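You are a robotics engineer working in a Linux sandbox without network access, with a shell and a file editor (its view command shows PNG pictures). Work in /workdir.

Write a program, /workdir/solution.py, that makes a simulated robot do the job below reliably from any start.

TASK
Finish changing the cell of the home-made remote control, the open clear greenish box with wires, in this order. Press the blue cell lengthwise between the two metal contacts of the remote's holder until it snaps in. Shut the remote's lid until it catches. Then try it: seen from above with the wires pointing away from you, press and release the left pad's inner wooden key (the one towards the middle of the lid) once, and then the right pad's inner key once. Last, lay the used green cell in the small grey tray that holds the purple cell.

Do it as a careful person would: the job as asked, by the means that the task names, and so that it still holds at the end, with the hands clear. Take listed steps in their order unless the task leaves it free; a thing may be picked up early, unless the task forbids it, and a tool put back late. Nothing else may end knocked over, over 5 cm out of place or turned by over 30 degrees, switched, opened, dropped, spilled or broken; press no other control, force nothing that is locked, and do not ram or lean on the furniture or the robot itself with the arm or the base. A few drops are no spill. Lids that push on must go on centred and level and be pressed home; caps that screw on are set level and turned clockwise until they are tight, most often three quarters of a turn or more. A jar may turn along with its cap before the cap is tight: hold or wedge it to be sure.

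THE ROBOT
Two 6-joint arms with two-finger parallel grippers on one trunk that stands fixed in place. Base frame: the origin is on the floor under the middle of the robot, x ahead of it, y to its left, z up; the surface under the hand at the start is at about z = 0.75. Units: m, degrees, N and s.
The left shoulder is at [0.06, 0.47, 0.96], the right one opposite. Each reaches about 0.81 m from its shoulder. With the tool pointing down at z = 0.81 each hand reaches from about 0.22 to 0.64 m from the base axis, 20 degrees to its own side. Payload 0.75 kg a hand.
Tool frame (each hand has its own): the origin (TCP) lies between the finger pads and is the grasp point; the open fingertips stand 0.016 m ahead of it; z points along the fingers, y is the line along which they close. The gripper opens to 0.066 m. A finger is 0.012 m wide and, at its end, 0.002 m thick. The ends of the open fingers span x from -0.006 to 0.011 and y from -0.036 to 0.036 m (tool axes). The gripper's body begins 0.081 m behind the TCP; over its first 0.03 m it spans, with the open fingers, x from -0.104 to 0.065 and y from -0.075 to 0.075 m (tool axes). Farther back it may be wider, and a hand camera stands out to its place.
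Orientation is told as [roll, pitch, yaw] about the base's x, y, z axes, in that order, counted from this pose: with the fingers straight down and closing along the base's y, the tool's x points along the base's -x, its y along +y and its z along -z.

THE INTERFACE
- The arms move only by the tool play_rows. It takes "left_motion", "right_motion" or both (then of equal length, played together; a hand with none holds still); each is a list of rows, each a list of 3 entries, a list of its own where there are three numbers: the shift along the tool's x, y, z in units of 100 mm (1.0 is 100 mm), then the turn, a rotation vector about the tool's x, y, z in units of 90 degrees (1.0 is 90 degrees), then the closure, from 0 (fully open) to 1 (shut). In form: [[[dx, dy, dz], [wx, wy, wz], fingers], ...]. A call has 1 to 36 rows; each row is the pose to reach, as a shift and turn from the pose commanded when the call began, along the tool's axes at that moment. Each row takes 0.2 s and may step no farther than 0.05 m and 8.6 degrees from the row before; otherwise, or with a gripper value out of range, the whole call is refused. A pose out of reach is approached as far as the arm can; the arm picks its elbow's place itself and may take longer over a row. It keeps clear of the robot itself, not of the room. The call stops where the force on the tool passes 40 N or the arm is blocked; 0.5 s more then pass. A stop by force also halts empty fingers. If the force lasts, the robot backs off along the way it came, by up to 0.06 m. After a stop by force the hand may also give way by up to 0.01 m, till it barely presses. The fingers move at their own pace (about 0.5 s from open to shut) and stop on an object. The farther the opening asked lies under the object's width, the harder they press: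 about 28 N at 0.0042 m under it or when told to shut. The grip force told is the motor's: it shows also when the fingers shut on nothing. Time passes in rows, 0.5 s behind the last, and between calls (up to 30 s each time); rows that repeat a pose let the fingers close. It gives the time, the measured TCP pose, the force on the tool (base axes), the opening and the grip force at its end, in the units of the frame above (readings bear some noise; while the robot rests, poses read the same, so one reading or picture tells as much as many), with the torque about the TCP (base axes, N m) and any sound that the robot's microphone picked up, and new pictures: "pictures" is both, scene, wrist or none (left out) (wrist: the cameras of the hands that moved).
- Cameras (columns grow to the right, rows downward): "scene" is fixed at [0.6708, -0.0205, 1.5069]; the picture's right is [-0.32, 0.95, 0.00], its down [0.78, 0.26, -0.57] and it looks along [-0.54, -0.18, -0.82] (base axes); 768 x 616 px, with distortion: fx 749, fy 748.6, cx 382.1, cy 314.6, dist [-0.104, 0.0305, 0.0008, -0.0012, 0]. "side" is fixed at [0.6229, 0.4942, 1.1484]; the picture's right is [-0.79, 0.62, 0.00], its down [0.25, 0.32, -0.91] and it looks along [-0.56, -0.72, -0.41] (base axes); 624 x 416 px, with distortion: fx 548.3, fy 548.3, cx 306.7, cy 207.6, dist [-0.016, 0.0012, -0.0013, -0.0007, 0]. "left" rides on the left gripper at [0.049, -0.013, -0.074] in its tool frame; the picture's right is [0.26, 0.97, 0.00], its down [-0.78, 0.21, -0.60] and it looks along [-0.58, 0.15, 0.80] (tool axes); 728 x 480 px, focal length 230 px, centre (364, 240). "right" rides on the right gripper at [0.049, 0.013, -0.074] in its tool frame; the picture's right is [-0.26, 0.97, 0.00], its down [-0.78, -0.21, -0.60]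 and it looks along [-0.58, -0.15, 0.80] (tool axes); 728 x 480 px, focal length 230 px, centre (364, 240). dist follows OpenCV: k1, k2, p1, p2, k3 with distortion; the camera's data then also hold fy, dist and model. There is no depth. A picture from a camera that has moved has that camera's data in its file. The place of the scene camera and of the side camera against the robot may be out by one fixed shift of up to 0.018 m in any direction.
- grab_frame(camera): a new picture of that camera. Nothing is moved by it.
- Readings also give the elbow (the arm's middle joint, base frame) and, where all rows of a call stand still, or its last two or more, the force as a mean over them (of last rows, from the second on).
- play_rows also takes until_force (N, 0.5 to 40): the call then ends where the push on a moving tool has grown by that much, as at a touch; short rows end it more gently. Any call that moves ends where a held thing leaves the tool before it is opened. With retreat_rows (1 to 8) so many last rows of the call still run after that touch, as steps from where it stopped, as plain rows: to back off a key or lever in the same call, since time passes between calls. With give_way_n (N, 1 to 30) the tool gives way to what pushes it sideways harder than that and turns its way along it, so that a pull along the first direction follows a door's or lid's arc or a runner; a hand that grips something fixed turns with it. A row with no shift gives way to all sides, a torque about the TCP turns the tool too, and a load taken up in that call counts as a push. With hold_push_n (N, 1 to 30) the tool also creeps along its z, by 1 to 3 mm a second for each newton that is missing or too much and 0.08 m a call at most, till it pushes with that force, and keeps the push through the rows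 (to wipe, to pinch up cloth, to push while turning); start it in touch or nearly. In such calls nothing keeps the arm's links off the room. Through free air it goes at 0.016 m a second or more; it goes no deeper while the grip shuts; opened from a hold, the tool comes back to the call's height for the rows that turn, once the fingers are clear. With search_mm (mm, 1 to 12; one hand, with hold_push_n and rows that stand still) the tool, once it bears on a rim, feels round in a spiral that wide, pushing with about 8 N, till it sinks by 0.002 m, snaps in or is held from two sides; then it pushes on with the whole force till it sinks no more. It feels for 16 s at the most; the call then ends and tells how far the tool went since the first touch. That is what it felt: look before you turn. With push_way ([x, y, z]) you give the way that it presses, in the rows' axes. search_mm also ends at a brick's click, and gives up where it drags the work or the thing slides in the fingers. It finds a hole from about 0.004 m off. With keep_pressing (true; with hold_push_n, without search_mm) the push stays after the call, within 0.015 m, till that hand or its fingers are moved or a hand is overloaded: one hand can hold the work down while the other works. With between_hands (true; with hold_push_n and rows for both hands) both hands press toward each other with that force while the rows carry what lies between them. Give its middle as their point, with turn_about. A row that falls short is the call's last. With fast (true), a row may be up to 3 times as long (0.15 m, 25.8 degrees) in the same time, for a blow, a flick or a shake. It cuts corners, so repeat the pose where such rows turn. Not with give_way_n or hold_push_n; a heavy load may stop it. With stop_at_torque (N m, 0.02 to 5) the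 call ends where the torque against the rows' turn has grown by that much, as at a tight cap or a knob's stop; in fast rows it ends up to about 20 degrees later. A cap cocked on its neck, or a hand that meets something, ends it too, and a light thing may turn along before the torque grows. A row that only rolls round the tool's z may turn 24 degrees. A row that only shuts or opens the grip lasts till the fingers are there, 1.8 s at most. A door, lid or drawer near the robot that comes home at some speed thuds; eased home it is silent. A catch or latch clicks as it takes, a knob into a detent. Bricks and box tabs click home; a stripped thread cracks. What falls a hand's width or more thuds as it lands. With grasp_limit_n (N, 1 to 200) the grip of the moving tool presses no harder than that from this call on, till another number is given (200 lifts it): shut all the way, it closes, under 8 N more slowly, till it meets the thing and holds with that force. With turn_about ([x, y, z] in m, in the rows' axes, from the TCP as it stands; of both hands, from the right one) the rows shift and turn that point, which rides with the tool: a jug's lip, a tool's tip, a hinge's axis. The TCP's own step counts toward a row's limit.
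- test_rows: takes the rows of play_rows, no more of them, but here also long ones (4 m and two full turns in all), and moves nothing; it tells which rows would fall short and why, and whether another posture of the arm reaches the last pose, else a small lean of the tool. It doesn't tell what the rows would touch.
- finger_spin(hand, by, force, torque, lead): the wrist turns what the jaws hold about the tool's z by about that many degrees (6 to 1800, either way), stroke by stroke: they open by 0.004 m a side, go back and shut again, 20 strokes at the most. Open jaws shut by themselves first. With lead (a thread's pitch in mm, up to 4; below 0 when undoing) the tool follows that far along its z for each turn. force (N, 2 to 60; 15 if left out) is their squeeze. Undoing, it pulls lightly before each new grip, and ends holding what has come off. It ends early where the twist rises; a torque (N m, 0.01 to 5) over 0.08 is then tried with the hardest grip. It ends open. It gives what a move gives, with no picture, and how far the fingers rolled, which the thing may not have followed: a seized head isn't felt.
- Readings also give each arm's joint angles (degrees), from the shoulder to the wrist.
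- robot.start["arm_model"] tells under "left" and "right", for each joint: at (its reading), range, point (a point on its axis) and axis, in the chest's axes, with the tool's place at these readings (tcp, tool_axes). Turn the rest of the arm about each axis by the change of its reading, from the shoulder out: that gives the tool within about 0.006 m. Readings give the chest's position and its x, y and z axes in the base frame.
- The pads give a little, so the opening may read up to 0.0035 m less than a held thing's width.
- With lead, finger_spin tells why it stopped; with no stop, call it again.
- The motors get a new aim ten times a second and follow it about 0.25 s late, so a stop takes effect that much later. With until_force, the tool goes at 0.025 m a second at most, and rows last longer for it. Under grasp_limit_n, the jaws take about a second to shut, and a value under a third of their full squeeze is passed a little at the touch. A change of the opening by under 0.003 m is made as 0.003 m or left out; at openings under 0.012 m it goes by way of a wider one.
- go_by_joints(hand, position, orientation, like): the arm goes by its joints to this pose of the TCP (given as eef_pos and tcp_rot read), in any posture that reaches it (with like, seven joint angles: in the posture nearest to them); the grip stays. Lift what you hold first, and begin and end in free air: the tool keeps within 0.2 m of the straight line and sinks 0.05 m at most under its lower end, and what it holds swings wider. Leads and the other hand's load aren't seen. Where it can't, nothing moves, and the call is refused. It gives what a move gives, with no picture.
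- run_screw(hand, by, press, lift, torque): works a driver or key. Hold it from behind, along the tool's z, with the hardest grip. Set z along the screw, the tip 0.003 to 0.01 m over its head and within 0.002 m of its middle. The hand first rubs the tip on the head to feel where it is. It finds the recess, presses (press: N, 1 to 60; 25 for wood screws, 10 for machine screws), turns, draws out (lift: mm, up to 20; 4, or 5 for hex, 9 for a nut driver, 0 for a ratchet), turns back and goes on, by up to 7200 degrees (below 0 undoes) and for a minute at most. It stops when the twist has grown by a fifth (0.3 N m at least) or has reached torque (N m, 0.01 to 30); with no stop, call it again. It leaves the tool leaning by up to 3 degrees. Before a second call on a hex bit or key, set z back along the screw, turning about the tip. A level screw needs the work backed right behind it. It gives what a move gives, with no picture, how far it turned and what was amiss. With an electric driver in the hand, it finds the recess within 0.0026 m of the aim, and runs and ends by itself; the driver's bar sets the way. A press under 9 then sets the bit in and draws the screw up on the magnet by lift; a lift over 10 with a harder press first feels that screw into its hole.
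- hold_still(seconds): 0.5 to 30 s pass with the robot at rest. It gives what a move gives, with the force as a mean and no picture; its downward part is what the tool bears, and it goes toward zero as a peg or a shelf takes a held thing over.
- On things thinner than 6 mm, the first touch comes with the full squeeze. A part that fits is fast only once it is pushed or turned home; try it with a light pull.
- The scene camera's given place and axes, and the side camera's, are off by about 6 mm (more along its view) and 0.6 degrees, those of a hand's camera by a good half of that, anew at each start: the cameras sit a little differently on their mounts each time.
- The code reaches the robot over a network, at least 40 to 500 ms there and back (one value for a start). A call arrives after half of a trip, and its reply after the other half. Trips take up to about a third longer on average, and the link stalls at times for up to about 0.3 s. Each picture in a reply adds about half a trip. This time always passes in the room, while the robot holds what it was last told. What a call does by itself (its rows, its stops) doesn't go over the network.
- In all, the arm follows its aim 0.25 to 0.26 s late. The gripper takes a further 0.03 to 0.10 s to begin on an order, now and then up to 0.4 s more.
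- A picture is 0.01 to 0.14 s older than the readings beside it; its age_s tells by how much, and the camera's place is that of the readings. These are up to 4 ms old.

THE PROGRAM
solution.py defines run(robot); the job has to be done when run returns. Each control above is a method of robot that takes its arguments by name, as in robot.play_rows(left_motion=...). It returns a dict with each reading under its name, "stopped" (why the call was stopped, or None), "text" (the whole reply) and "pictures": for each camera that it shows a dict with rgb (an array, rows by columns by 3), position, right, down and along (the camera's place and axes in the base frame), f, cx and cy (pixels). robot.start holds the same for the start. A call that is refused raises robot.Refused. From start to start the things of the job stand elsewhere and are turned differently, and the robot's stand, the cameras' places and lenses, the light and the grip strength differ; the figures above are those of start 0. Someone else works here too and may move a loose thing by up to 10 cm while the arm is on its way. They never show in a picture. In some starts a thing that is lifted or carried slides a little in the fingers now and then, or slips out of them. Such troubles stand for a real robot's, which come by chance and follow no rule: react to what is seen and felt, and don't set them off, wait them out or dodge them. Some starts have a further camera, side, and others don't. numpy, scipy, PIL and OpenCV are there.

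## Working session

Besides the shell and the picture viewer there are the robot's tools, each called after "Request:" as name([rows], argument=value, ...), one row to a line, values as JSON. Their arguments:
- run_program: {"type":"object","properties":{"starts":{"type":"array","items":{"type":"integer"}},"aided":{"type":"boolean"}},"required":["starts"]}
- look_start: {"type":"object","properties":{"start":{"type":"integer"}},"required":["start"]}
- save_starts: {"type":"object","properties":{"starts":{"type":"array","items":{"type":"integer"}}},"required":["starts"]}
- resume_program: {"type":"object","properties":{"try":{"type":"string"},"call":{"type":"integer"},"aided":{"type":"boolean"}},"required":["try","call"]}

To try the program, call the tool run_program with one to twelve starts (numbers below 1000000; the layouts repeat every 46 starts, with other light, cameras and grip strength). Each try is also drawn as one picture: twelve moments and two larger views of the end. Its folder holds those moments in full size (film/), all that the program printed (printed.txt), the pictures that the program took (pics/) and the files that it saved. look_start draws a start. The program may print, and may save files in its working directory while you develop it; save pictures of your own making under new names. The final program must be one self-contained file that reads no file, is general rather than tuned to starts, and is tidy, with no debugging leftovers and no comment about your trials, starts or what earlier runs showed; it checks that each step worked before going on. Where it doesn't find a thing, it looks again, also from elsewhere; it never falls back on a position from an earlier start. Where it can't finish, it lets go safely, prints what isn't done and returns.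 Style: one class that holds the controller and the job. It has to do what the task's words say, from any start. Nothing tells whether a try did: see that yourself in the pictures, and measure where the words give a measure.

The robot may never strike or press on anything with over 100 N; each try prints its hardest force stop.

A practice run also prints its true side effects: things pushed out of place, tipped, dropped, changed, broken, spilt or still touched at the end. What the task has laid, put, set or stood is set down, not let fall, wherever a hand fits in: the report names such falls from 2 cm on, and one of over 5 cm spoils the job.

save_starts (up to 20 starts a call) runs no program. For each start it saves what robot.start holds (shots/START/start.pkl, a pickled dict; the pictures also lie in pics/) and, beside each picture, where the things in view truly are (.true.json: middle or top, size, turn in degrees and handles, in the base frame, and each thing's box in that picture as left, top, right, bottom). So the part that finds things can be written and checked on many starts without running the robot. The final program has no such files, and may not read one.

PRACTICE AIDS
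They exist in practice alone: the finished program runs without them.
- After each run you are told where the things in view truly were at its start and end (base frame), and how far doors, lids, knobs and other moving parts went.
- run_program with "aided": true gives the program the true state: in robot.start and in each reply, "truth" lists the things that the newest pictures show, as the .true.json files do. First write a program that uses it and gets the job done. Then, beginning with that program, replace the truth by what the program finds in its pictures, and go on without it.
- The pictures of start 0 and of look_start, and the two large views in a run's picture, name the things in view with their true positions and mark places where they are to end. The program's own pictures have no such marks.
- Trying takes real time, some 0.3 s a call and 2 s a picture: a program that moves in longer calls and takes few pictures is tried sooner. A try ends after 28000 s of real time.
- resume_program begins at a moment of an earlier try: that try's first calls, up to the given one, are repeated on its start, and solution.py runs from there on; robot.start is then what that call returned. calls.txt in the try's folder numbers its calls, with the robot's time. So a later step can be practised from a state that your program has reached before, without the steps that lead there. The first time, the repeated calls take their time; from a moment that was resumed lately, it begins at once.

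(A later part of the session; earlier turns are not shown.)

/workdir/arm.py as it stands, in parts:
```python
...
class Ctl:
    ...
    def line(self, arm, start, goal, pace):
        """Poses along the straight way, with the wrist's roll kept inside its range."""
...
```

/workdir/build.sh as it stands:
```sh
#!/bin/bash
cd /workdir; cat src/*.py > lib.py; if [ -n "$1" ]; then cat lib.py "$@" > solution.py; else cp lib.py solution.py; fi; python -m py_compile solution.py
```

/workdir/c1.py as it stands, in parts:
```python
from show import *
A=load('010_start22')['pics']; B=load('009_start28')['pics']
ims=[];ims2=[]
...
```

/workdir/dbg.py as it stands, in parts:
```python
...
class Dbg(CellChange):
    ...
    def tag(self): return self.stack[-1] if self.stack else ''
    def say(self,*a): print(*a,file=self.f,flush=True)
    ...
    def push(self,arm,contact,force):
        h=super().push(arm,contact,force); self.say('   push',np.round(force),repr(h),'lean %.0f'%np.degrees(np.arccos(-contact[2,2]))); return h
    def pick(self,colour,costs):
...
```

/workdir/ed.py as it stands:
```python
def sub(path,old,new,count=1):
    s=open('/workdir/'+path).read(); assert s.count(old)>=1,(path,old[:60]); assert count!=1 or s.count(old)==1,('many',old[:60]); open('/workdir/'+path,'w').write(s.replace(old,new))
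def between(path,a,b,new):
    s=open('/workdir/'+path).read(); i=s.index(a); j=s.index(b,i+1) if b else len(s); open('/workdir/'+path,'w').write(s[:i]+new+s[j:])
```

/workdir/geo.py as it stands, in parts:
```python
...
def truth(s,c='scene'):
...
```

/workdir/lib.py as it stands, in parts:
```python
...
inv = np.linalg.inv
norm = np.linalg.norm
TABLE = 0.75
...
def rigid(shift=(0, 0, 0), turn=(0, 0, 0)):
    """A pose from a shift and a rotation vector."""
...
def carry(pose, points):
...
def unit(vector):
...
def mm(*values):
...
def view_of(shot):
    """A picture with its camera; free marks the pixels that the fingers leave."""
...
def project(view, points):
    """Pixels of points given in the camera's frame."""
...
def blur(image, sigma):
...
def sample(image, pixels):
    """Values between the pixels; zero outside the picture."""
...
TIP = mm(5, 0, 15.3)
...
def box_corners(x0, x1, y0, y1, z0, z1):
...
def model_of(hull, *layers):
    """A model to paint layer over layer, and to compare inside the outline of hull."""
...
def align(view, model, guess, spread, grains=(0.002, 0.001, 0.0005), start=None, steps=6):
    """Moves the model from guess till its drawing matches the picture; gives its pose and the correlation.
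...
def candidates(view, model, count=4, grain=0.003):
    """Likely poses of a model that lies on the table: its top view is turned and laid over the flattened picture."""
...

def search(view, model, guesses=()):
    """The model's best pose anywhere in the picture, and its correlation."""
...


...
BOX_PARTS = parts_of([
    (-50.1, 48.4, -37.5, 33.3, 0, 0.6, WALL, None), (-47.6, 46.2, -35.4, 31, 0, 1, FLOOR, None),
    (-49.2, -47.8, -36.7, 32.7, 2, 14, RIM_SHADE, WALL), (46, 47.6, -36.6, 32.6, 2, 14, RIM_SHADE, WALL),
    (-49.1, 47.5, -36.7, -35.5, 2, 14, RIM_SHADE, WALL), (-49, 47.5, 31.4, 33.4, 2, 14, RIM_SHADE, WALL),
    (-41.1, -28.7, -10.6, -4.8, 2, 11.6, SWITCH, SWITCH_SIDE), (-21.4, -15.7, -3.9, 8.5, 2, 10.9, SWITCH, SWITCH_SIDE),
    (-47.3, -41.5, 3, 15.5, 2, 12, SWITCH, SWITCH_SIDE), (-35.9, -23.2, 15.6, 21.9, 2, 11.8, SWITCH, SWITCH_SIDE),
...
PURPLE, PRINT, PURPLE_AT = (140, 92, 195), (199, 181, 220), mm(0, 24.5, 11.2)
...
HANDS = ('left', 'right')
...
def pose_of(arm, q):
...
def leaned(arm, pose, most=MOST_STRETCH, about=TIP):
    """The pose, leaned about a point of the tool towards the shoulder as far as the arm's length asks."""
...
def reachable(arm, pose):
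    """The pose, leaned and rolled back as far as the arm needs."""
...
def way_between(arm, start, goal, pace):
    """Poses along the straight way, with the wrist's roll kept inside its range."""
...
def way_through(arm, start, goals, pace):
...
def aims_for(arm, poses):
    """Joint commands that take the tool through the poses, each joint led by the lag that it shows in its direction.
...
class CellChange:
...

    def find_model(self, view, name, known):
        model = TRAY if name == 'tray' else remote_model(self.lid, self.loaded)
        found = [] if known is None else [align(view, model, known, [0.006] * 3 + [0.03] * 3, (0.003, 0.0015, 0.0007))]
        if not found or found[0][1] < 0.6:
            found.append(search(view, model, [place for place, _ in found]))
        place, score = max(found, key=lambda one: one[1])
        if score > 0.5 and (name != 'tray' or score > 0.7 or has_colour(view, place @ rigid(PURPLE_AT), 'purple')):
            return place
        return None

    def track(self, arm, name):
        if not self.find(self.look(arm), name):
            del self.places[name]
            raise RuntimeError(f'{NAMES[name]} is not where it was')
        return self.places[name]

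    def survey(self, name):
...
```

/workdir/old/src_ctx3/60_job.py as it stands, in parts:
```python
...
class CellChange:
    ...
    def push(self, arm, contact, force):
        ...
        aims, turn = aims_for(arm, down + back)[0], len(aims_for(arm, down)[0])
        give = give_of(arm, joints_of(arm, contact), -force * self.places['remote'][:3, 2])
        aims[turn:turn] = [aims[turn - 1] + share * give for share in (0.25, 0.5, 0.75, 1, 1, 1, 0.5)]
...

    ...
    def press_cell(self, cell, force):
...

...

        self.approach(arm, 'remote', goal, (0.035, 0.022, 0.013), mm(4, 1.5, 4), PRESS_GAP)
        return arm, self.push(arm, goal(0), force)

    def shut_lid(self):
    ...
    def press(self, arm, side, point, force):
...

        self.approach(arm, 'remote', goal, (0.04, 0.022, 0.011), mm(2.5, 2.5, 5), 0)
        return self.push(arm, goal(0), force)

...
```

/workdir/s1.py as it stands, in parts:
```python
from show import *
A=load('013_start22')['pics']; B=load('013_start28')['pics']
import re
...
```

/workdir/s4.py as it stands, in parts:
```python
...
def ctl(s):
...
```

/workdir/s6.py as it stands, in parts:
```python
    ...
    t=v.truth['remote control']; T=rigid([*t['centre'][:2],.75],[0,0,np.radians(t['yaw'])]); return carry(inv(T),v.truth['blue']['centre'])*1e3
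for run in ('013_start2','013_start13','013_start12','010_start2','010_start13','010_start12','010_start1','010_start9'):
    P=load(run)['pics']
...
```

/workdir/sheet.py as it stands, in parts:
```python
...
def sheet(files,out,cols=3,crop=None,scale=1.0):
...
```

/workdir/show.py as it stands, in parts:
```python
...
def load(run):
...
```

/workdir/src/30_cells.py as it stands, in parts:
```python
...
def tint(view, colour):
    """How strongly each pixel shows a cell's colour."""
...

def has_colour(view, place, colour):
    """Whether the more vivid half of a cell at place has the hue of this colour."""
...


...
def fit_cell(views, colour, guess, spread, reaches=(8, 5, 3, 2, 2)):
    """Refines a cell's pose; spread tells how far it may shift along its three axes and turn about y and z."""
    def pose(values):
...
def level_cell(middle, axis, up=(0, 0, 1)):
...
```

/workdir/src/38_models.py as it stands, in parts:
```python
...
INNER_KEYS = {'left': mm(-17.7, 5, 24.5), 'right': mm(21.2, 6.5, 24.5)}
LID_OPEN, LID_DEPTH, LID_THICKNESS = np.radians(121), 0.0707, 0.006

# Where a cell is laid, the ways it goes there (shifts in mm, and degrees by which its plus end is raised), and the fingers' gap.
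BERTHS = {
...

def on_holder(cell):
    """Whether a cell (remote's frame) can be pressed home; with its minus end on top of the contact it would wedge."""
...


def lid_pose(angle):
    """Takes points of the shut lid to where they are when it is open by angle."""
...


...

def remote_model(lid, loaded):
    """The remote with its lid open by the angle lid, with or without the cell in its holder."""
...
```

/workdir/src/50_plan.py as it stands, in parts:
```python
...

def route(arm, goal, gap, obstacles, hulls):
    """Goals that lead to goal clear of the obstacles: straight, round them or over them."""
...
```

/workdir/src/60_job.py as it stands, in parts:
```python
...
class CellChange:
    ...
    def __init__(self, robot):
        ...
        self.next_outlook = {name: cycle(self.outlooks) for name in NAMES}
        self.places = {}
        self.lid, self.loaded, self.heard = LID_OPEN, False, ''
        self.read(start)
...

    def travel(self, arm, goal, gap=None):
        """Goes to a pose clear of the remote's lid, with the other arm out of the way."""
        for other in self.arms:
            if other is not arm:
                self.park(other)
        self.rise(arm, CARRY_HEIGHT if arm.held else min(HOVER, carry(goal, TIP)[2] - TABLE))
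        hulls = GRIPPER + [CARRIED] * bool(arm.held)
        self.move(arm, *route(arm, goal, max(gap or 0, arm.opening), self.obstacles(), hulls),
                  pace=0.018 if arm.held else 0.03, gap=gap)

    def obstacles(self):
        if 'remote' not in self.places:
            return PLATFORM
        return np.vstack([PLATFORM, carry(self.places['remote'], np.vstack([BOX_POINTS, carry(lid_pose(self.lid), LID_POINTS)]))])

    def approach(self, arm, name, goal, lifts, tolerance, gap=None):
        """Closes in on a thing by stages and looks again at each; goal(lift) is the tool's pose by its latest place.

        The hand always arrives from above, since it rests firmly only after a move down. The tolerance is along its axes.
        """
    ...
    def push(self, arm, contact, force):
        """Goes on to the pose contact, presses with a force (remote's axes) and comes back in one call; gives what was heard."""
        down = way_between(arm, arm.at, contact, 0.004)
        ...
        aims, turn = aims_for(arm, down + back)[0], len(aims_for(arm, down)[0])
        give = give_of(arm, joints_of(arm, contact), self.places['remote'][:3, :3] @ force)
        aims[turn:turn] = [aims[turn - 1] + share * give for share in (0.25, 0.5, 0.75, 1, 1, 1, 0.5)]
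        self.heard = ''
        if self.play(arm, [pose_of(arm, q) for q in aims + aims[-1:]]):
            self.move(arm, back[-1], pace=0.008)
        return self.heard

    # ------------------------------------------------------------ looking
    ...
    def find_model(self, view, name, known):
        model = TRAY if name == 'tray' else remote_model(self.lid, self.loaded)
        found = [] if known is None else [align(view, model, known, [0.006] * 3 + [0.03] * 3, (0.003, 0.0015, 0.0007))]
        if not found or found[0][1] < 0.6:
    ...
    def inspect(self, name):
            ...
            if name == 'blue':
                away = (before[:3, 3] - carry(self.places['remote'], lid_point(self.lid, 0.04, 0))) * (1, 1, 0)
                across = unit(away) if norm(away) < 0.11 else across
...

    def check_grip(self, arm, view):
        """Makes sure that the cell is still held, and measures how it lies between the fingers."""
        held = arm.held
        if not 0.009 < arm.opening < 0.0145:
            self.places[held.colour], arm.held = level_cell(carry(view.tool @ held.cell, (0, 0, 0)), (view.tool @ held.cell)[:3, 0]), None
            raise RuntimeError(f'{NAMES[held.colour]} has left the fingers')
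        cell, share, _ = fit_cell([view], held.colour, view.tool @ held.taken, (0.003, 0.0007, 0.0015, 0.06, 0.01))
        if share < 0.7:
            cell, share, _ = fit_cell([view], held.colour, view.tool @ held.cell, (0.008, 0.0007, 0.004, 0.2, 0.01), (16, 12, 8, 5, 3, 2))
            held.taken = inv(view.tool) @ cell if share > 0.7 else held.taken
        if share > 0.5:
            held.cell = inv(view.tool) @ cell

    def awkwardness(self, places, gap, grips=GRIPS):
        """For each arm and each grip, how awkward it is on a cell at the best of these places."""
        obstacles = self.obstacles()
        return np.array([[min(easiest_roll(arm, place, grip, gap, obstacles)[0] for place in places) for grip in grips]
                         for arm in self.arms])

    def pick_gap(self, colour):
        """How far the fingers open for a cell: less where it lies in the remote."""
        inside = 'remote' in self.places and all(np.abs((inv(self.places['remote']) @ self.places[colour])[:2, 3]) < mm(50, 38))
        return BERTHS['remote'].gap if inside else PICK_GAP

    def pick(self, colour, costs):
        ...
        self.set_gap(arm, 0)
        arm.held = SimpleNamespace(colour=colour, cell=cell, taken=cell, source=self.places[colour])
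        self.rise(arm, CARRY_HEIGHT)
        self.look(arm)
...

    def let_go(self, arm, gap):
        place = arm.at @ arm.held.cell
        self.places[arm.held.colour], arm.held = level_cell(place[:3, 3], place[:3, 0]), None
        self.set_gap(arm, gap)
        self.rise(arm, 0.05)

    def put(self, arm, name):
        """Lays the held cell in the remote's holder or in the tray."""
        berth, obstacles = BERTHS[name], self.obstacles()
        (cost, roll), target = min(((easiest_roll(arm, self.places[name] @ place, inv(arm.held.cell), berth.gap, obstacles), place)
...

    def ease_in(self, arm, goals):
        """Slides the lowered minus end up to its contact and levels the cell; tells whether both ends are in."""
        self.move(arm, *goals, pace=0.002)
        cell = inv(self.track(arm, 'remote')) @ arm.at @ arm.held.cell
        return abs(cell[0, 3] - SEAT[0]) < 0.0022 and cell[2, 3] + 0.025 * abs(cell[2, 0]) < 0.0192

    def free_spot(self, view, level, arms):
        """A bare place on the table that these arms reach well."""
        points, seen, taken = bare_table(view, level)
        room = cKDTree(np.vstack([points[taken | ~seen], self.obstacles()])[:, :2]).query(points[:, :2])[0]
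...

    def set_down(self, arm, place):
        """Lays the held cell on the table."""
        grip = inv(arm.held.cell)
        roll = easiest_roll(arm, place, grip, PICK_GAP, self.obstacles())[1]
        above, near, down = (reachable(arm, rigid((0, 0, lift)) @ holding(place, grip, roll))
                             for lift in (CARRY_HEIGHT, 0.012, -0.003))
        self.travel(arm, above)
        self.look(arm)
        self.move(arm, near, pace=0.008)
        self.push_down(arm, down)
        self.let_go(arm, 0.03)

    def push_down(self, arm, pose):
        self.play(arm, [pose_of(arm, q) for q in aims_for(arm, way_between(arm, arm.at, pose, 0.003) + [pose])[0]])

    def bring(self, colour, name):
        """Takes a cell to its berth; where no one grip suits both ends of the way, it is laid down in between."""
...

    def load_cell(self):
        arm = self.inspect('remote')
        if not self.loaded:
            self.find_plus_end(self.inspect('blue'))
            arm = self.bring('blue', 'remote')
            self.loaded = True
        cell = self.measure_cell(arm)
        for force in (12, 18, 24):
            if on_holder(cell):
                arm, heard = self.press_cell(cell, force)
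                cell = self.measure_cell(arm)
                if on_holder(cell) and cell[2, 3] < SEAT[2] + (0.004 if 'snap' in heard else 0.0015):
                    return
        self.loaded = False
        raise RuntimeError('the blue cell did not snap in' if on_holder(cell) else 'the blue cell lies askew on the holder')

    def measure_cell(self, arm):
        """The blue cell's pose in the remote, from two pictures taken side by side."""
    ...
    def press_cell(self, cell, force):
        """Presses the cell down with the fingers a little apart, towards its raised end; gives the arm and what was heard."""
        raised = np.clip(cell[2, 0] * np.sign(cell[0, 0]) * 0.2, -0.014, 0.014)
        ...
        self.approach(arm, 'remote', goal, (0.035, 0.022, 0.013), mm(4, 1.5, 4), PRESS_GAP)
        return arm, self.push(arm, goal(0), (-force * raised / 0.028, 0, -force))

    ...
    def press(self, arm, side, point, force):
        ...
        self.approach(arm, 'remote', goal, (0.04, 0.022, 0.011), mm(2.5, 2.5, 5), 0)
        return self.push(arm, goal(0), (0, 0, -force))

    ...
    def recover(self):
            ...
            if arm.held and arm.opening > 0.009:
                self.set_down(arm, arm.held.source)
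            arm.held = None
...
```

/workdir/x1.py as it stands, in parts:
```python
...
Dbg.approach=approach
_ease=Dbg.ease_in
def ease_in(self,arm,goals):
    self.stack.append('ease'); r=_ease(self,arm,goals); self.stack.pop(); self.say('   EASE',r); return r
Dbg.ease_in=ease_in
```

```bash
cd /workdir; mkdir -p old/src_ctx4; cp src/* old/src_ctx4/; python - <<'E'
from ed import *
between('src/50_plan.py','def route(','','''def detours(start, end, centre):
    """Ways from start to end, all as complex numbers, that keep at a distance from centre."""
    start, end = start - centre, end - centre
    turn = np.angle(end / start)
    for sweep in (turn, turn - np.sign(turn) * 2 * np.pi):
        for radius in (0.1, 0.13):
            first, last = (np.arccos(min(1, radius / abs(point))) for point in (start, end))
            angles = np.angle(start) + np.sign(sweep) * np.arange(first, abs(sweep) - last, 0.45)
            yield centre + np.r_[start, radius * np.exp(1j * angles), end]


def route(arm, goal, gap, obstacles, lid):
    """Goals that lead to goal clear of the obstacles: straight, round the point lid or, last of all, over it."""
    straight = way_between(arm, arm.at, goal, 0.003)
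    ways = [[]] + [[rigid((0, 0, lift)) @ straight[int(share * len(straight))] for share in (0.1, 0.9)] for lift in (0.04, 0.09)]
    for spots in detours(*(complex(*point[:2]) for point in (arm.at[:3, 3], goal[:3, 3], lid))):
        lengths = np.cumsum(np.abs(np.diff(spots)))
        poses = [straight[int(length / (lengths[-1] + 1e-6) * len(straight))] for length in lengths[:-1]]
        ways.append([rigid((spot.real - pose[0, 3], spot.imag - pose[1, 3], 0)) @ pose for spot, pose in zip(spots[1:], poses)])

    def cost(goals):
        poses = np.array(way_through(arm, arm.at, goals, 0.012))
        room = np.array([clearance(pose, gap, obstacles, GRIPPER + [CARRIED] * bool(arm.held)) for pose in poses])
        climb = poses[:, 2, 3].max() - max(arm.at[2, 3], goal[2, 3])
        return ((np.maximum(0, 0.022 - room) / 0.01) ** 2).sum() + 0.06 * len(poses) + (
            (norm(poses[:, :2, 2], axis=1).max() / 0.35) ** 4 + climb * (400 if arm.held else 40))

    return min(([leaned(arm, pose) for pose in way] + [goal] for way in ways), key=cost)


''')
between('src/60_job.py','    def travel(','    def obstacles(','''    def travel(self, arm, goal, gap=None):
        """Goes to a pose clear of the remote's lid, with the other arm out of the way; a held cell is watched on the way."""
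        for other in self.arms:
            if other is not arm:
                self.park(other)
        self.rise(arm, CARRY_HEIGHT if arm.held else min(HOVER, carry(goal, TIP)[2] - TABLE))
        goals = route(arm, goal, max(gap or 0, arm.opening), self.obstacles(), self.lid_middle())
        if not arm.held:
            return self.move(arm, *goals, gap=gap)
        poses = way_through(arm, arm.at, goals, 0.018)
        for first in range(0, len(poses), 6):
            if first:
                self.look(arm)
            self.move(arm, *poses[first:first + 6], pace=0.02)

    def lid_middle(self):
        return carry(self.places.get('remote', np.eye(4)), lid_point(self.lid, 0.04, 0))

''')
sub('src/60_job.py',"(before[:3, 3] - carry(self.places['remote'], lid_point(self.lid, 0.04, 0)))","(before[:3, 3] - self.lid_middle())")
between('src/60_job.py','    def check_grip(','    def awkwardness(','''    def check_grip(self, arm, view):
        """Makes sure that the cell is still held well, and measures how it lies between the fingers."""
        held = arm.held
        if not 0.009 < arm.opening < 0.0145:
            self.give_up_cell(arm)
            raise RuntimeError(f'{NAMES[held.colour]} has left the fingers')
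        cell, share, _ = fit_cell([view], held.colour, view.tool @ held.taken, (0.003, 0.0007, 0.0015, 0.06, 0.01))
        if share < 0.7:
            cell, share, _ = fit_cell([view], held.colour, view.tool @ held.cell, (0.008, 0.0007, 0.004, 0.2, 0.01),
                                      (16, 12, 8, 5, 3, 2))
            held.taken = inv(view.tool) @ cell if share > 0.7 else held.taken
        if share > 0.5:
            held.cell = inv(view.tool) @ cell
        slide = inv(held.first) @ held.cell
        if held.firm and (share < 0.35 or abs(slide[2, 0]) > 0.2 or slide[2, 3] < -0.004):
            held.firm = False
            raise RuntimeError(f'{NAMES[held.colour]} has slid in the fingers')

    def give_up_cell(self, arm):
        place = arm.at @ arm.held.cell
        self.places[arm.held.colour], arm.held = level_cell(place[:3, 3], place[:3, 0]), None

''')
sub('src/60_job.py',"""        arm.held = SimpleNamespace(colour=colour, cell=cell, taken=cell, source=self.places[colour])
""","""        arm.held = SimpleNamespace(colour=colour, cell=cell, taken=cell, first=cell, firm=True)
        if gap == PICK_GAP:
            self.rests[colour] = self.places[colour]
""")
sub('src/60_job.py',"        self.places = {}\n","        self.places, self.rests = {}, {}\n")
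sub('src/60_job.py',"self.set_down(arm, arm.held.source)","self.set_down(arm, self.rests[arm.held.colour])")
between('src/60_job.py','    def let_go(','    def put(','''    def let_go(self, arm, gap):
        """Opens the fingers, but not so far that they jam between the walls round them, and lifts them."""
        self.give_up_cell(arm)
        self.set_gap(arm, gap)
        if arm.opening < gap - 0.0015:
            self.set_gap(arm, 0.0148)
        self.rise(arm, 0.05)

''')
between('src/60_job.py','    def ease_in(','    def free_spot(','''    def ease_in(self, arm, goals):
        """Slides the lowered minus end up to its contact and levels the cell; tells whether both ends are in."""
        remote = self.places['remote']
        spare = max(0, RAIL_TOP - fingertips(inv(remote) @ goals[-1], arm.opening)[:, 2].min())
        self.move(arm, *goals[:-1], rigid(spare * remote[:3, 2]) @ goals[-1], pace=0.002)
        cell = inv(self.track(arm, 'remote')) @ arm.at @ arm.held.cell
        return abs(cell[0, 3] - SEAT[0]) < (0.003 if cell[2, 3] < 0.0175 else 0.002) and cell[2, 0] > -0.07

''')
between('src/60_job.py','    def set_down(','    def bring(','''    def set_down(self, arm, place):
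        """Lays the held cell on the table."""
        grip = inv(arm.held.cell if arm.held.firm else arm.held.first)
        roll = easiest_roll(arm, place, grip, PICK_GAP, self.obstacles())[1]
        above, near, down = (reachable(arm, rigid((0, 0, lift)) @ holding(place, grip, roll))
                             for lift in (CARRY_HEIGHT, 0.012, -0.003))
        self.travel(arm, above)
        self.look(arm)
        self.move(arm, near, pace=0.008)
        self.play(arm, [pose_of(arm, q) for q in aims_for(arm, way_between(arm, arm.at, down, 0.003) + [down])[0]])
        self.let_go(arm, 0.03)

''')
between('src/60_job.py','    def load_cell(','    def measure_cell(','''    def load_cell(self):
        arm = self.inspect('remote')
        if not self.loaded:
            self.find_plus_end(self.inspect('blue'))
            arm = self.bring('blue', 'remote')
            self.loaded = True
        cell = self.measure_cell(arm)
        for force in (12, 17, 22, 27):
            if on_holder(cell) and not ('snap' in self.heard and cell[2, 3] < SEAT[2] + 0.003):
                cell = self.measure_cell(self.press_cell(cell, force))
        if not on_holder(cell) or cell[2, 3] > SEAT[2] + (0.003 if 'snap' in self.heard else 0.0013):
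            self.loaded = False
            raise RuntimeError('the blue cell did not snap in' if on_holder(cell) else 'the blue cell lies askew on the holder')

''')
sub('src/60_job.py',"towards its raised end; gives the arm and what was heard.","towards its raised end; gives the arm.")
sub('src/60_job.py',"        return arm, self.push(arm, goal(0), (-force * raised / 0.028, 0, -force))","        self.push(arm, goal(0), force)\n        return arm")
sub('src/60_job.py',"return self.push(arm, goal(0), (0, 0, -force))","return self.push(arm, goal(0), force)")
sub('src/60_job.py',"presses with a force (remote's axes) and comes back","presses the remote with a force and comes back")
sub('src/60_job.py',"self.places['remote'][:3, :3] @ force)","-force * self.places['remote'][:3, 2])")
sub('src/60_job.py',"        self.heard = ''\n        if self.play","        earlier = len(self.heard)\n        if self.play")
sub('src/60_job.py',"        return self.heard\n","        return self.heard[earlier:]\n")
sub('src/60_job.py',"""        model = TRAY if name == 'tray' else remote_model(self.lid, self.loaded)
""","""        model = TRAY if name == 'tray' else remote_model(self.lid)
        if name == 'remote' and self.lid > LID_AJAR:
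            view = without_cell(view, 'blue')
""")
sub('src/30_cells.py',"def has_colour(",'''def without_cell(view, colour):
    """The picture with the broad patches of a cell's colour masked out."""
    patches = (blur(tint(view, colour), 1.0) > 0.12).astype(np.uint8)
    for operation, size in ((cv2.MORPH_OPEN, 7), (cv2.MORPH_CLOSE, 9), (cv2.MORPH_DILATE, 7)):
        patches = cv2.morphologyEx(patches, operation, np.ones((size, size)))
    return SimpleNamespace(**{**vars(view), 'free': view.free * (1 - patches)})


def has_colour(''')
between('src/38_models.py','def remote_model(','','''def remote_model(lid):
    """The remote with its lid open by this angle; once that is nearly shut, the cell is in its holder."""
    hull, layers = box_corners(-51, 49.5, -40, 35, 0, 14), [BOX_PARTS]
    if lid < LID_AJAR:
        hull = np.vstack([hull, carry(lid_pose(lid), box_corners(-53, 53, -6, 28, 26, 27))])
        layers = [(*BOX_PARTS[:2], 0.6 * BOX_PARTS[2] + 0.4 * np.array(LID_HAZE)), CELL_PARTS]
    return model_of(hull, *layers, (carry(lid_pose(lid), LID_PARTS[0]), *LID_PARTS[1:]))


''')
sub('src/38_models.py',"LID_OPEN, LID_DEPTH, LID_THICKNESS = np.radians(121), 0.0707, 0.006","LID_OPEN, LID_AJAR, LID_DEPTH, LID_THICKNESS, RAIL_TOP = np.radians(121), 1.0, 0.0707, 0.006, 0.0113")
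between('src/38_models.py','# Where a cell is laid','def on_holder','''# Where a cell is laid: its places, its way there from the first pose on, the heights above that at which the hand
# looks again, how far it keeps from the lid while it is high, how near it has to come, and how far the fingers open.
BERTHS = {
    'remote': SimpleNamespace(
        places=[rigid(SEAT + mm(0, 0, 8), (0, -0.07, 0))], lifts=mm(23, 13, 5, 0), lead=mm(0, 20, 0), tolerance=mm(2, 1.6, 1.8),
        way=[rigid(mm(3.7, 0, 2.3), (0, -0.09, 0)), rigid(mm(-2, 0, 1.2), (0, -0.09, 0)), rigid(mm(-3, 0, -1.5), (0, 0.06, 0))],
        gap=0.019),
    'tray': SimpleNamespace(
        places=[rigid(mm(0, -0.5, 12), (0, 0, yaw)) for yaw in (0, np.pi)], lifts=mm(28, 14, 0), lead=0, tolerance=mm(5, 2.5, 3),
        way=[np.eye(4)], gap=0.018)}


''')
sub('dbg.py',"self.say('   push',np.round(force)","self.say('   push',force")
open('x1.py','w').write('''_ease=Dbg.ease_in
def ease_in(self,arm,goals):
    self.stack.append('ease'); r=_ease(self,arm,goals); self.stack.pop(); self.say('   EASE',r); return r
Dbg.ease_in=ease_in
''')
E
./build.sh dbg.py x1.py; cat > s7.py <<'E'
from s4 import *
import time
# carry routes for all layouts
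for s in (1,6,12,15,16,17,25,26,27,29,34,36,8,0):
    J=ctl(s); P=J.places; obst=J.obstacles(); berth=BERTHS['remote']
    here=J.awkwardness([P['blue']],PICK_GAP); there=J.awkwardness([P['remote']@p for p in berth.places],.019)
    i,k=np.unravel_index((here+there).argmin(),here.shape); arm=J.arms[i]; g=GRIPS[k]
    arm.at=leaned(arm,holding(P['blue'],rigid((0,0,.036))@g,easiest_roll(arm,P['blue'],g,PICK_GAP,obst)[1])); arm.held=True
    roll=easiest_roll(arm,P['remote']@berth.places[0],g,.019,obst)[1]
    goal=leaned(arm,P['remote']@rigid(berth.lead)@holding(berth.places[0]@berth.way[0],rigid((0,0,.023))@g,roll))
    t=time.time(); goals=route(arm,goal,.0125,obst,J.lid_middle()); t=time.time()-t
    poses=way_through(arm,arm.at,goals,.018); cl=[clearance(p,.0125,obst,GRIPPER+[CARRIED]) for p in poses]
    print(s,'%.1fs'%t,len(poses),'clear %.0f'%(min(cl[1:-3])*1e3),'lean %.0f'%max(np.degrees(np.arccos(-p[2,2])) for p in poses),*[(carry(inv(P['remote'])@p,TIP)*1e3).round().astype(int) for p in goals])
E
python s7.py
```

```text
1 0.1s 31 clear 10 lean 30 [ -82 -150   37] [-111  -99   37] [-115  -41   37] [-94  13  37] [-51  53  37] [-7 -1 36]
6 0.2s 46 clear 1 lean 34 [-109   -1   33] [-69  45  35] [-7 -1 37]
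12 0.1s 5 clear -7 lean 10 [-9 -1 36]
15 0.1s 18 clear 14 lean 25 [-115 -125   38] [-125  -68   37] [-110   -9   36] [-71  39  36] [-8 -2 36]
16 0.4s 39 clear 10 lean 32 [ 9  7 37]
17 0.1s 20 clear 12 lean 17 [-125  -24   38] [-100   27   38] [-53  61  38] [ 1 -2 38]
25 0.1s 32 clear 8 lean 34 [ -83 -148   37] [-111  -97   37] [-114  -38   37] [-92  16  37] [-48  54  37] [-7 -1 37]
26 0.1s 25 clear 19 lean 12 [ 108 -136   38] [132 -84  38] [131 -26  38] [105  25  39] [59 59 39] [10 -1 39]
27 0.1s 36 clear 12 lean 34 [  -4 -187   37] [ -58 -166   37] [ -98 -124   37] [-115  -69   37] [-107  -12   37] [-74  36  37] [-7 -1 37]
29 0.2s 29 clear 5 lean 34 [-119  -89   36] [-121  -31   36] [-97  21  36] [-53  57  36] [-7 -1 37]
34 0.1s 26 clear 14 lean 20 [ -71 -169   38] [-108 -125   38] [-123  -69   38] [-112  -11   38] [-78  37  38] [-26  66  38] [ 1 -2 38]
36 0.1s 5 clear 4 lean 14 [ 9 -1 39]
8 0.1s 39 clear 15 lean 7 [ -55 -178   38] [   2 -192   38] [  59 -180   38] [ 106 -145   38] [133 -93  38] [134 -34  38] [111  19  38] [66 56 38] [10 70 38] [ 1 -1 37]
0 0.1s 27 clear 16 lean 7 [ 116 -130   38] [136 -75  38] [130 -17  38] [100  32  38] [51 63 38] [-6 70 38] [ 1 -1 37]
```

```bash
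cd /workdir; python - <<'E'
from ed import *
sub('src/50_plan.py',"""            angles = np.angle(start) + np.sign(sweep) * np.arange(first, abs(sweep) - last, 0.45)
            yield centre + np.r_[start, radius * np.exp(1j * angles), end]""","""            angles = np.arange(max(first, 0.45), abs(sweep) - last, 0.45)
            arc = np.minimum(radius, abs(start) * (1 + 0.6 * angles)) * np.exp(1j * (np.angle(start) + np.sign(sweep) * angles))
            yield centre + np.r_[start, arc, end]""")
sub('src/50_plan.py',"""        return ((np.maximum(0, 0.022 - room) / 0.01) ** 2).sum() + 0.06 * len(poses) + (
            (norm(poses[:, :2, 2], axis=1).max() / 0.35) ** 4 + climb * (400 if arm.held else 40))""","""        tight = (np.maximum(0, 0.022 - room) / 0.01) ** 2 + (np.maximum(0, 0.004 - room) / 0.002) ** 2
        lean = norm(poses[:, :2, 2], axis=1).max()
        return tight.sum() + 0.06 * len(poses) + (lean / 0.35) ** 4 + climb * (400 if arm.held else 40)""")
sub('s7.py',"for s in (1,6,12,15,16,17,25,26,27,29,34,36,8,0):\n    J=ctl(s); P=J.places;","for s in (1,6,12,-12,26,29,36):\n    J=ctl(abs(s)); P=J.places; P['remote']=P['remote']@rigid((0,.03*(s<0),0));")
E
./build.sh dbg.py x1.py; python s7.py
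```

```text
1 0.1s 31 clear 10 lean 30 [ -82 -150   37] [-111  -99   37] [-115  -41   37] [-94  13  37] [-51  53  37] [-7 -1 36]
6 0.2s 46 clear 1 lean 34 [-109   -1   33] [-69  45  35] [-7 -1 37]
12 0.0s 16 clear -4 lean 10 [  1 -77 128] [ -8  -6 126] [-9 -1 36]
-12 0.1s 26 clear 16 lean 7 [ -24 -138   38] [ -69 -129   38] [-110  -95   38] [-121  -40   38] [-100   14   38] [-57  53  37] [ 1 -1 37]
26 0.1s 38 clear 14 lean 13 [  47 -142   38] [   7 -173   38] [ -49 -176   38] [ -95 -141   38] [-121  -90   38] [-122  -32   39] [-97  21  39] [-52  57  39] [ 4 71 39] [10 -1 39]
29 0.2s 29 clear 5 lean 34 [-119  -89   36] [-121  -31   36] [-97  21  36] [-53  57  36] [-7 -1 37]
36 0.1s 10 clear 4 lean 15 [ 70 -24  39] [59 19 39] [ 9 -1 39]
```

```bash
cd /workdir; cat t5.py; python - <<'E'
from ed import *
between('src/35_align.py','def search(','','''def search(view, model, guesses, rated):
    """The model's best pose anywhere in the picture; rated(pose, correlation) gives the pose with its score."""
    spread = [0.02] * 3 + [0.1] * 3
    rough = [rated(*align(view, model, guess, spread, (0.004, 0.002))) for guess in [*guesses, *candidates(view, model)]]
    found = [rated(*align(view, model, pose, spread, (0.002, 0.001))) for pose, _ in sorted(rough, key=lambda one: -one[1])[:2]]
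    return max(found, key=lambda one: one[1], default=(None, 0.0))


''')
between('src/60_job.py','    def find_model(','    def track(','''    def find_model(self, view, name, known):
        def rated(place, score):
            if name == 'tray':
                score += 0.17 if has_colour(view, place @ rigid(PURPLE_AT), 'purple') else -0.17
            return place, score * (abs(place[2, 3] - TABLE) < 0.06 and place[2, 2] > 0.7)

        model = TRAY if name == 'tray' else remote_model(self.lid)
        if name == 'remote' and self.lid > LID_AJAR:
            view = without_cell(view, 'blue')
        found = [] if known is None else [rated(*align(view, model, known, [0.006] * 3 + [0.03] * 3, (0.003, 0.0015, 0.0007)))]
        if not found or found[0][1] < 0.55:
            found.append(search(view, model, [place for place, _ in found], rated))
        place, score = max(found, key=lambda one: one[1] + 0.1 * (one is found[0]))
        return place if score > 0.48 else None

''')
sub('src/35_align.py','count=4','count=5')
E
./build.sh dbg.py x1.py; cat > s8.py <<'E'
from s4 import *
import lib
S=[]
_s=lib.search
def spy(*a): r=_s(*a); S.append(r[1]); return r
lib.search=spy
name=sys.argv[1]
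for s in range(int(sys.argv[2]),int(sys.argv[3])):
    J=ctl(s); st=pickle.load(open(f'shots/{s}/start.pkl','rb')); T=J.places.get(name); o=[]
    for cam in ('scene','side'):
        if cam in st['pictures']:
            v=view_of(st['pictures'][cam]); P=J.find_model(v,name,None)
            vis=any(t['name']=={'tray':'cell tray','remote':'remote control'}[name] for t in truth(s,cam))
            o.append(f'{S[-1]:.2f}'+('' if vis else '(hid)')+('-' if P is None else '?' if T is None else '' if norm(P[:2,3]-T[:2,3])<.025 and P[:3,0]@T[:3,0]>.95 else 'WRONG'))
    print(s,*o,end=' | ',flush=True)
E
(python s8.py tray 0 20 > v/o1.txt &  python s8.py tray 20 40 > v/o2.txt; wait); cat v/o1.txt v/o2.txt; echo;  (python s8.py remote 0 20 > v/o1.txt &  python s8.py remote 20 40 > v/o2.txt; wait); cat v/o1.txt v/o2.txt
```

```text
from lib import *
import geo,time,sys
np.set_printoptions(precision=1,suppress=True,linewidth=200)
cv2.setNumThreads(1)
M=remote_model(LID_OPEN,False)
def alltruth(s):
    T={}
    for c in ('scene','side','left','right'):
        for t in geo.truth(s,c):
            if 'centre' not in t: continue
            n=t['name']
            if n=='lithium cell': n='blue' if t['yaw']==-90 and t['centre'][1]<-.05 else 'purple' if t['centre'][2]>.76 else 'green'
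            if c=='scene' or n not in T: T[n]=t
    return T
if __name__=='__main__':
  for s in range(int(sys.argv[1]),int(sys.argv[2])):
    st=geo.start(s); T=alltruth(s); o='%2d'%s
    for c in sys.argv[3:]:
        v=view_of(st['pictures'][c]); t0=time.time()
        if c in HANDS: mask_fingers(v,inv(v.pose)@tool_pose(st[c+'_eef_pos'],st[c+'_tcp_rot']),.066)
        vis={t['name'] for t in geo.truth(s,c)}; o+=' |'
        for n,m in (('remote control',M),('cell tray',TRAY)):
            P,sc=search(v,m)
            if P is None or n not in T: o+=' %s none %.2f'%(n[:2],sc); continue
            d=norm((P[:3,3]-T[n]['centre'])[:2])*1e3; y=(np.degrees(np.arctan2(P[1,0],P[0,0]))-T[n]['yaw']+180)%360-180
            o+=' %s%s %.2f%s'%(n[:2],'' if n in vis else '?',sc,'' if d<35 and abs(y)<10 else ' X%d/%d'%(d,y))
        for n in ('blue','green'):
            F=cells_in(v,n); o+=' '+n[0]+':'+','.join('%d'%(norm((P[:3,3]-T[n]['centre'])[:2])*1e3) if n in T else '?' for P in F)
    print(o,flush=True)
0 0.86 0.85 | 1 0.87 0.72 | 2 0.84 0.85 | 3 0.97 0.87 | 4 0.95 0.85 | 5 0.90 0.63 | 6 0.87 0.79 | 7 0.84 0.82 | 8 0.93 0.85 | 9 0.80? 0.81? | 10 1.00 0.78 | 11 0.82 0.77WRONG | 12 0.92 0.79 | 13 0.83 0.93 | 14 0.89 0.77WRONG | 15 0.91 0.84 | 16 0.94 0.82 | 17 0.91 0.82WRONG | 18 0.91? 0.88? | 19 0.91 0.80 | 20 0.88? 0.73? | 21 0.86 0.83 | 22 0.79 0.84 | 23 0.67? 0.73? | 24 0.86? 0.92? | 25 0.87 0.68WRONG | 26 0.85 0.77 | 27 0.16- 0.93WRONG | 28 0.88? 0.62? | 29 0.86 0.80 | 30 0.85 0.74WRONG | 31 0.77 0.66WRONG | 32 0.88 0.81WRONG | 33 0.18- 0.78 | 34 0.89 0.79 | 35 0.84? 0.76? | 36 0.91 0.70WRONG | 37 0.94 0.80 | 38 0.94? 0.81? | 39 0.42- 0.75 | 
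0 0.82 0.77 | 1 0.85 0.73 | 2 0.77 0.60 | 3 0.74 0.63 | 4 0.74 0.75 | 5 0.84 0.72 | 6 0.79 0.66 | 7 0.84 0.70 | 8 0.82 0.43- | 9 0.77 0.61 | 10 0.76 0.74 | 11 0.85 0.49WRONG | 12 0.79 0.72 | 13 0.72 0.73 | 14 0.74 0.67 | 15 0.76 0.72 | 16 0.84 0.68 | 17 0.79 0.63 | 18 0.77 0.74 | 19 0.70 0.80WRONG | 20 0.84 0.61 | 21 0.83 0.70 | 22 0.77 0.21- | 23 0.60 0.68 | 24 0.72 0.77 | 25 0.88 0.66 | 26 0.74 0.77 | 27 0.80 0.71 | 28 0.80 0.27- | 29 0.77 0.60 | 30 0.79 0.62 | 31 0.64 0.64 | 32 0.78 0.67 | 33 0.79 0.39- | 34 0.79 0.31- | 35 0.78 0.20- | 36 0.75 0.69 | 37 0.72 0.68 | 38 0.81 0.78 | 39 0.79 0.41- | 
```

```bash
cd /workdir; cat > s9.py <<'E'
from show import *
import glob
def rect(v,R,z=.014,g=.0004,h=(75,60)):
    X,Y=np.meshgrid(np.arange(-h[0],h[0],g*1e3),np.arange(h[1],-h[1],-g*1e3))
    px=project(v,carry(inv(v.pose)@R,np.stack([X/1e3,Y/1e3,0*X+z],-1))).astype(np.float32)
    return cv2.remap(v.rgb,px,None,cv2.INTER_CUBIC),cv2.remap(v.free,px,None,cv2.INTER_LINEAR)
if __name__=='__main__':
    ims=[]
    for run,ns in (('010_start9',(5,18,19)),('013_start22',(5,)),('010_start22',(5,)),('013_start1',(5,)),('013_start2',(5,44))):
        P=load(run)['pics']
        for n in ns:
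            im,f=rect(P[n],P[n].found['remote']); im=np.ascontiguousarray(np.clip(im[...,::-1]*1.15,0,255).astype(np.uint8)); cv2.putText(im,f'{run[4:]} {n}',(3,14),0,.5,(255,255,255),1); ims.append(im)
    sheet(ims,'v/a.png',4)
E
python s9.py
```

```text
(no output)
```

View /workdir/v/a.png

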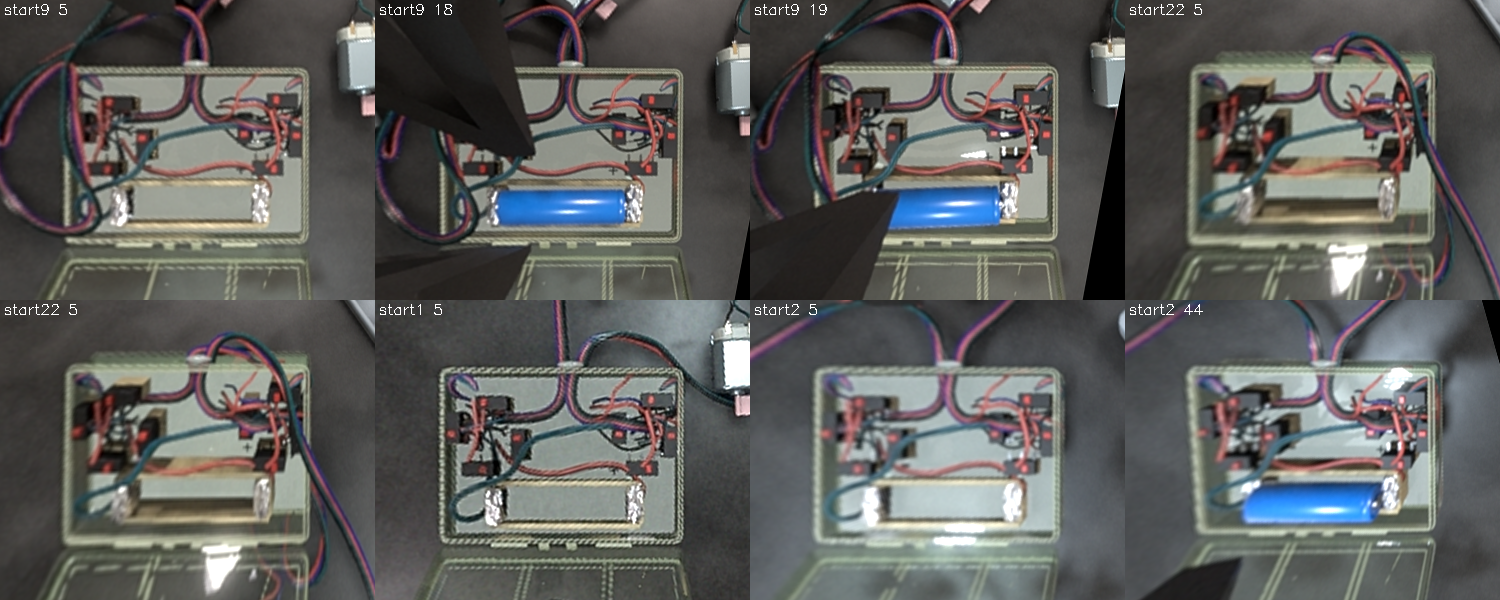

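```bash
cd /workdir; python - <<'E'
from ed import *
sub('src/38_models.py',"def lid_pose(",'''def rim_of_box():
    """Points half a millimetre apart along the box's left, front and right rim, and the way across it at each."""
    corners = mm((-48.7, -34, 14), (-48.7, 29, 14), (-45.7, 32, 14), (44.3, 32, 14), (47.3, 29, 14), (47.3, -34, 14))
    points = np.vstack([np.linspace(a, b, int(norm(b - a) / 0.0005), endpoint=False) for a, b in zip(corners, corners[1:])])
    return points, np.cross((0, 0, 1), unit(np.gradient(points, axis=0)))


def leads_over(view, place):
    """Points where a lead lies across the open remote's rim; it shows as a dark or coloured gap in that pale line."""
    points, across = rim_of_box()
    pixels = project(view, carry(inv(view.pose) @ place, points[:, None] + across[:, None] * mm(-0.8, -0.4, 0, 0.4, 0.8)[:, None]))
    seen = (sample(view.free, pixels).min(1) > 0.99) & (np.abs(points[:, 0] - 0.001) > 0.009)
    pale = np.convolve(sample(view.rgb[..., :2].min(2), pixels).max(1), np.ones(5) / 5, 'same')
    return points[seen & (pale < 0.55 * np.median(pale[seen]))], (pale[seen]/np.median(pale[seen]))[3:-3].min()


def lid_pose(''')
E
./build.sh dbg.py x1.py; cat > s10.py <<'E'
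from show import *
import glob
for d in sorted(glob.glob('runs/01[03]_*')+glob.glob('runs/009_*')):
    P=load(d[5:])['pics']; o=[]
    for v in P:
        if 'remote' in getattr(v,'found',{}) and v.cam in HANDS and v.lid>1 and v.tag in('inspect','') and v.truth.get('remote control lid',{}).get('now',0)>80:
            pts,m=leads_over(v,v.found['remote']); o.append(f'{v.tag[:1]}{v.n}:{m:.2f}'+(f'/{len(pts)}' if len(pts) else ''))
    print(d[5:],*o[:14])
E
python s10.py
```

```text
009_start1 i5:0.88 i14:0.88 i18:0.87 35:0.90 39:0.88 40:0.83 44:0.89 45:0.87 49:0.87 50:0.79 54:0.92 55:0.81 i56:0.92 60:0.87
009_start12 i5:0.91 i18:0.87 i26:0.85 i39:0.90 i51:0.91 i55:0.85
009_start26 i5:0.86 22:0.65 26:0.86 27:0.90
009_start28 i5:0.90 29:0.74 33:0.90 34:0.90
010_start1 i5:0.92 19:0.87/1 20:0.86 i21:0.92 i34:0.92 i45:0.91 i56:0.93 i68:0.90
010_start12 i5:0.87 22:0.95 23:0.85 i24:0.88 36:0.95 37:0.84 41:0.95 42:0.85
010_start13 i5:0.85/1 19:0.87 20:0.83/1 25:0.77 26:0.82 30:0.88 31:0.82 35:0.74 36:0.81 i37:0.82 50:0.89 51:0.83 55:0.88 56:0.84
010_start2 i5:0.86 26:0.90 27:0.84 31:0.89 32:0.83 36:0.87 37:0.84/1 41:0.89 42:0.83/1 i43:0.83 57:0.89 58:0.84 i59:0.86 73:0.86
010_start22 i5:0.34/9 i14:0.35/9 i16:0.34/10 i24:0.36/10 i32:0.36/8 i39:0.35/11
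010_start9 i5:0.23/73 18:0.23/14 19:0.24/78 23:0.79 24:0.11/66 28:0.22/27 29:0.16/86
013_start1 i5:0.92
013_start12 i5:0.86 i11:0.90 25:0.88 26:0.80 30:0.94 31:0.82
013_start13 i5:0.86/1 20:0.89 21:0.84 25:0.89 26:0.79/1
013_start2 i5:0.86 43:0.84 44:0.46/31 48:0.92 49:0.84/1 54:0.90 55:0.84
013_start22 i5:0.37/15 20:0.75/1
013_start28 i5:0.86 i42:0.92 43:0.92 i44:0.91 i53:0.92 i63:0.92 i76:0.86
```

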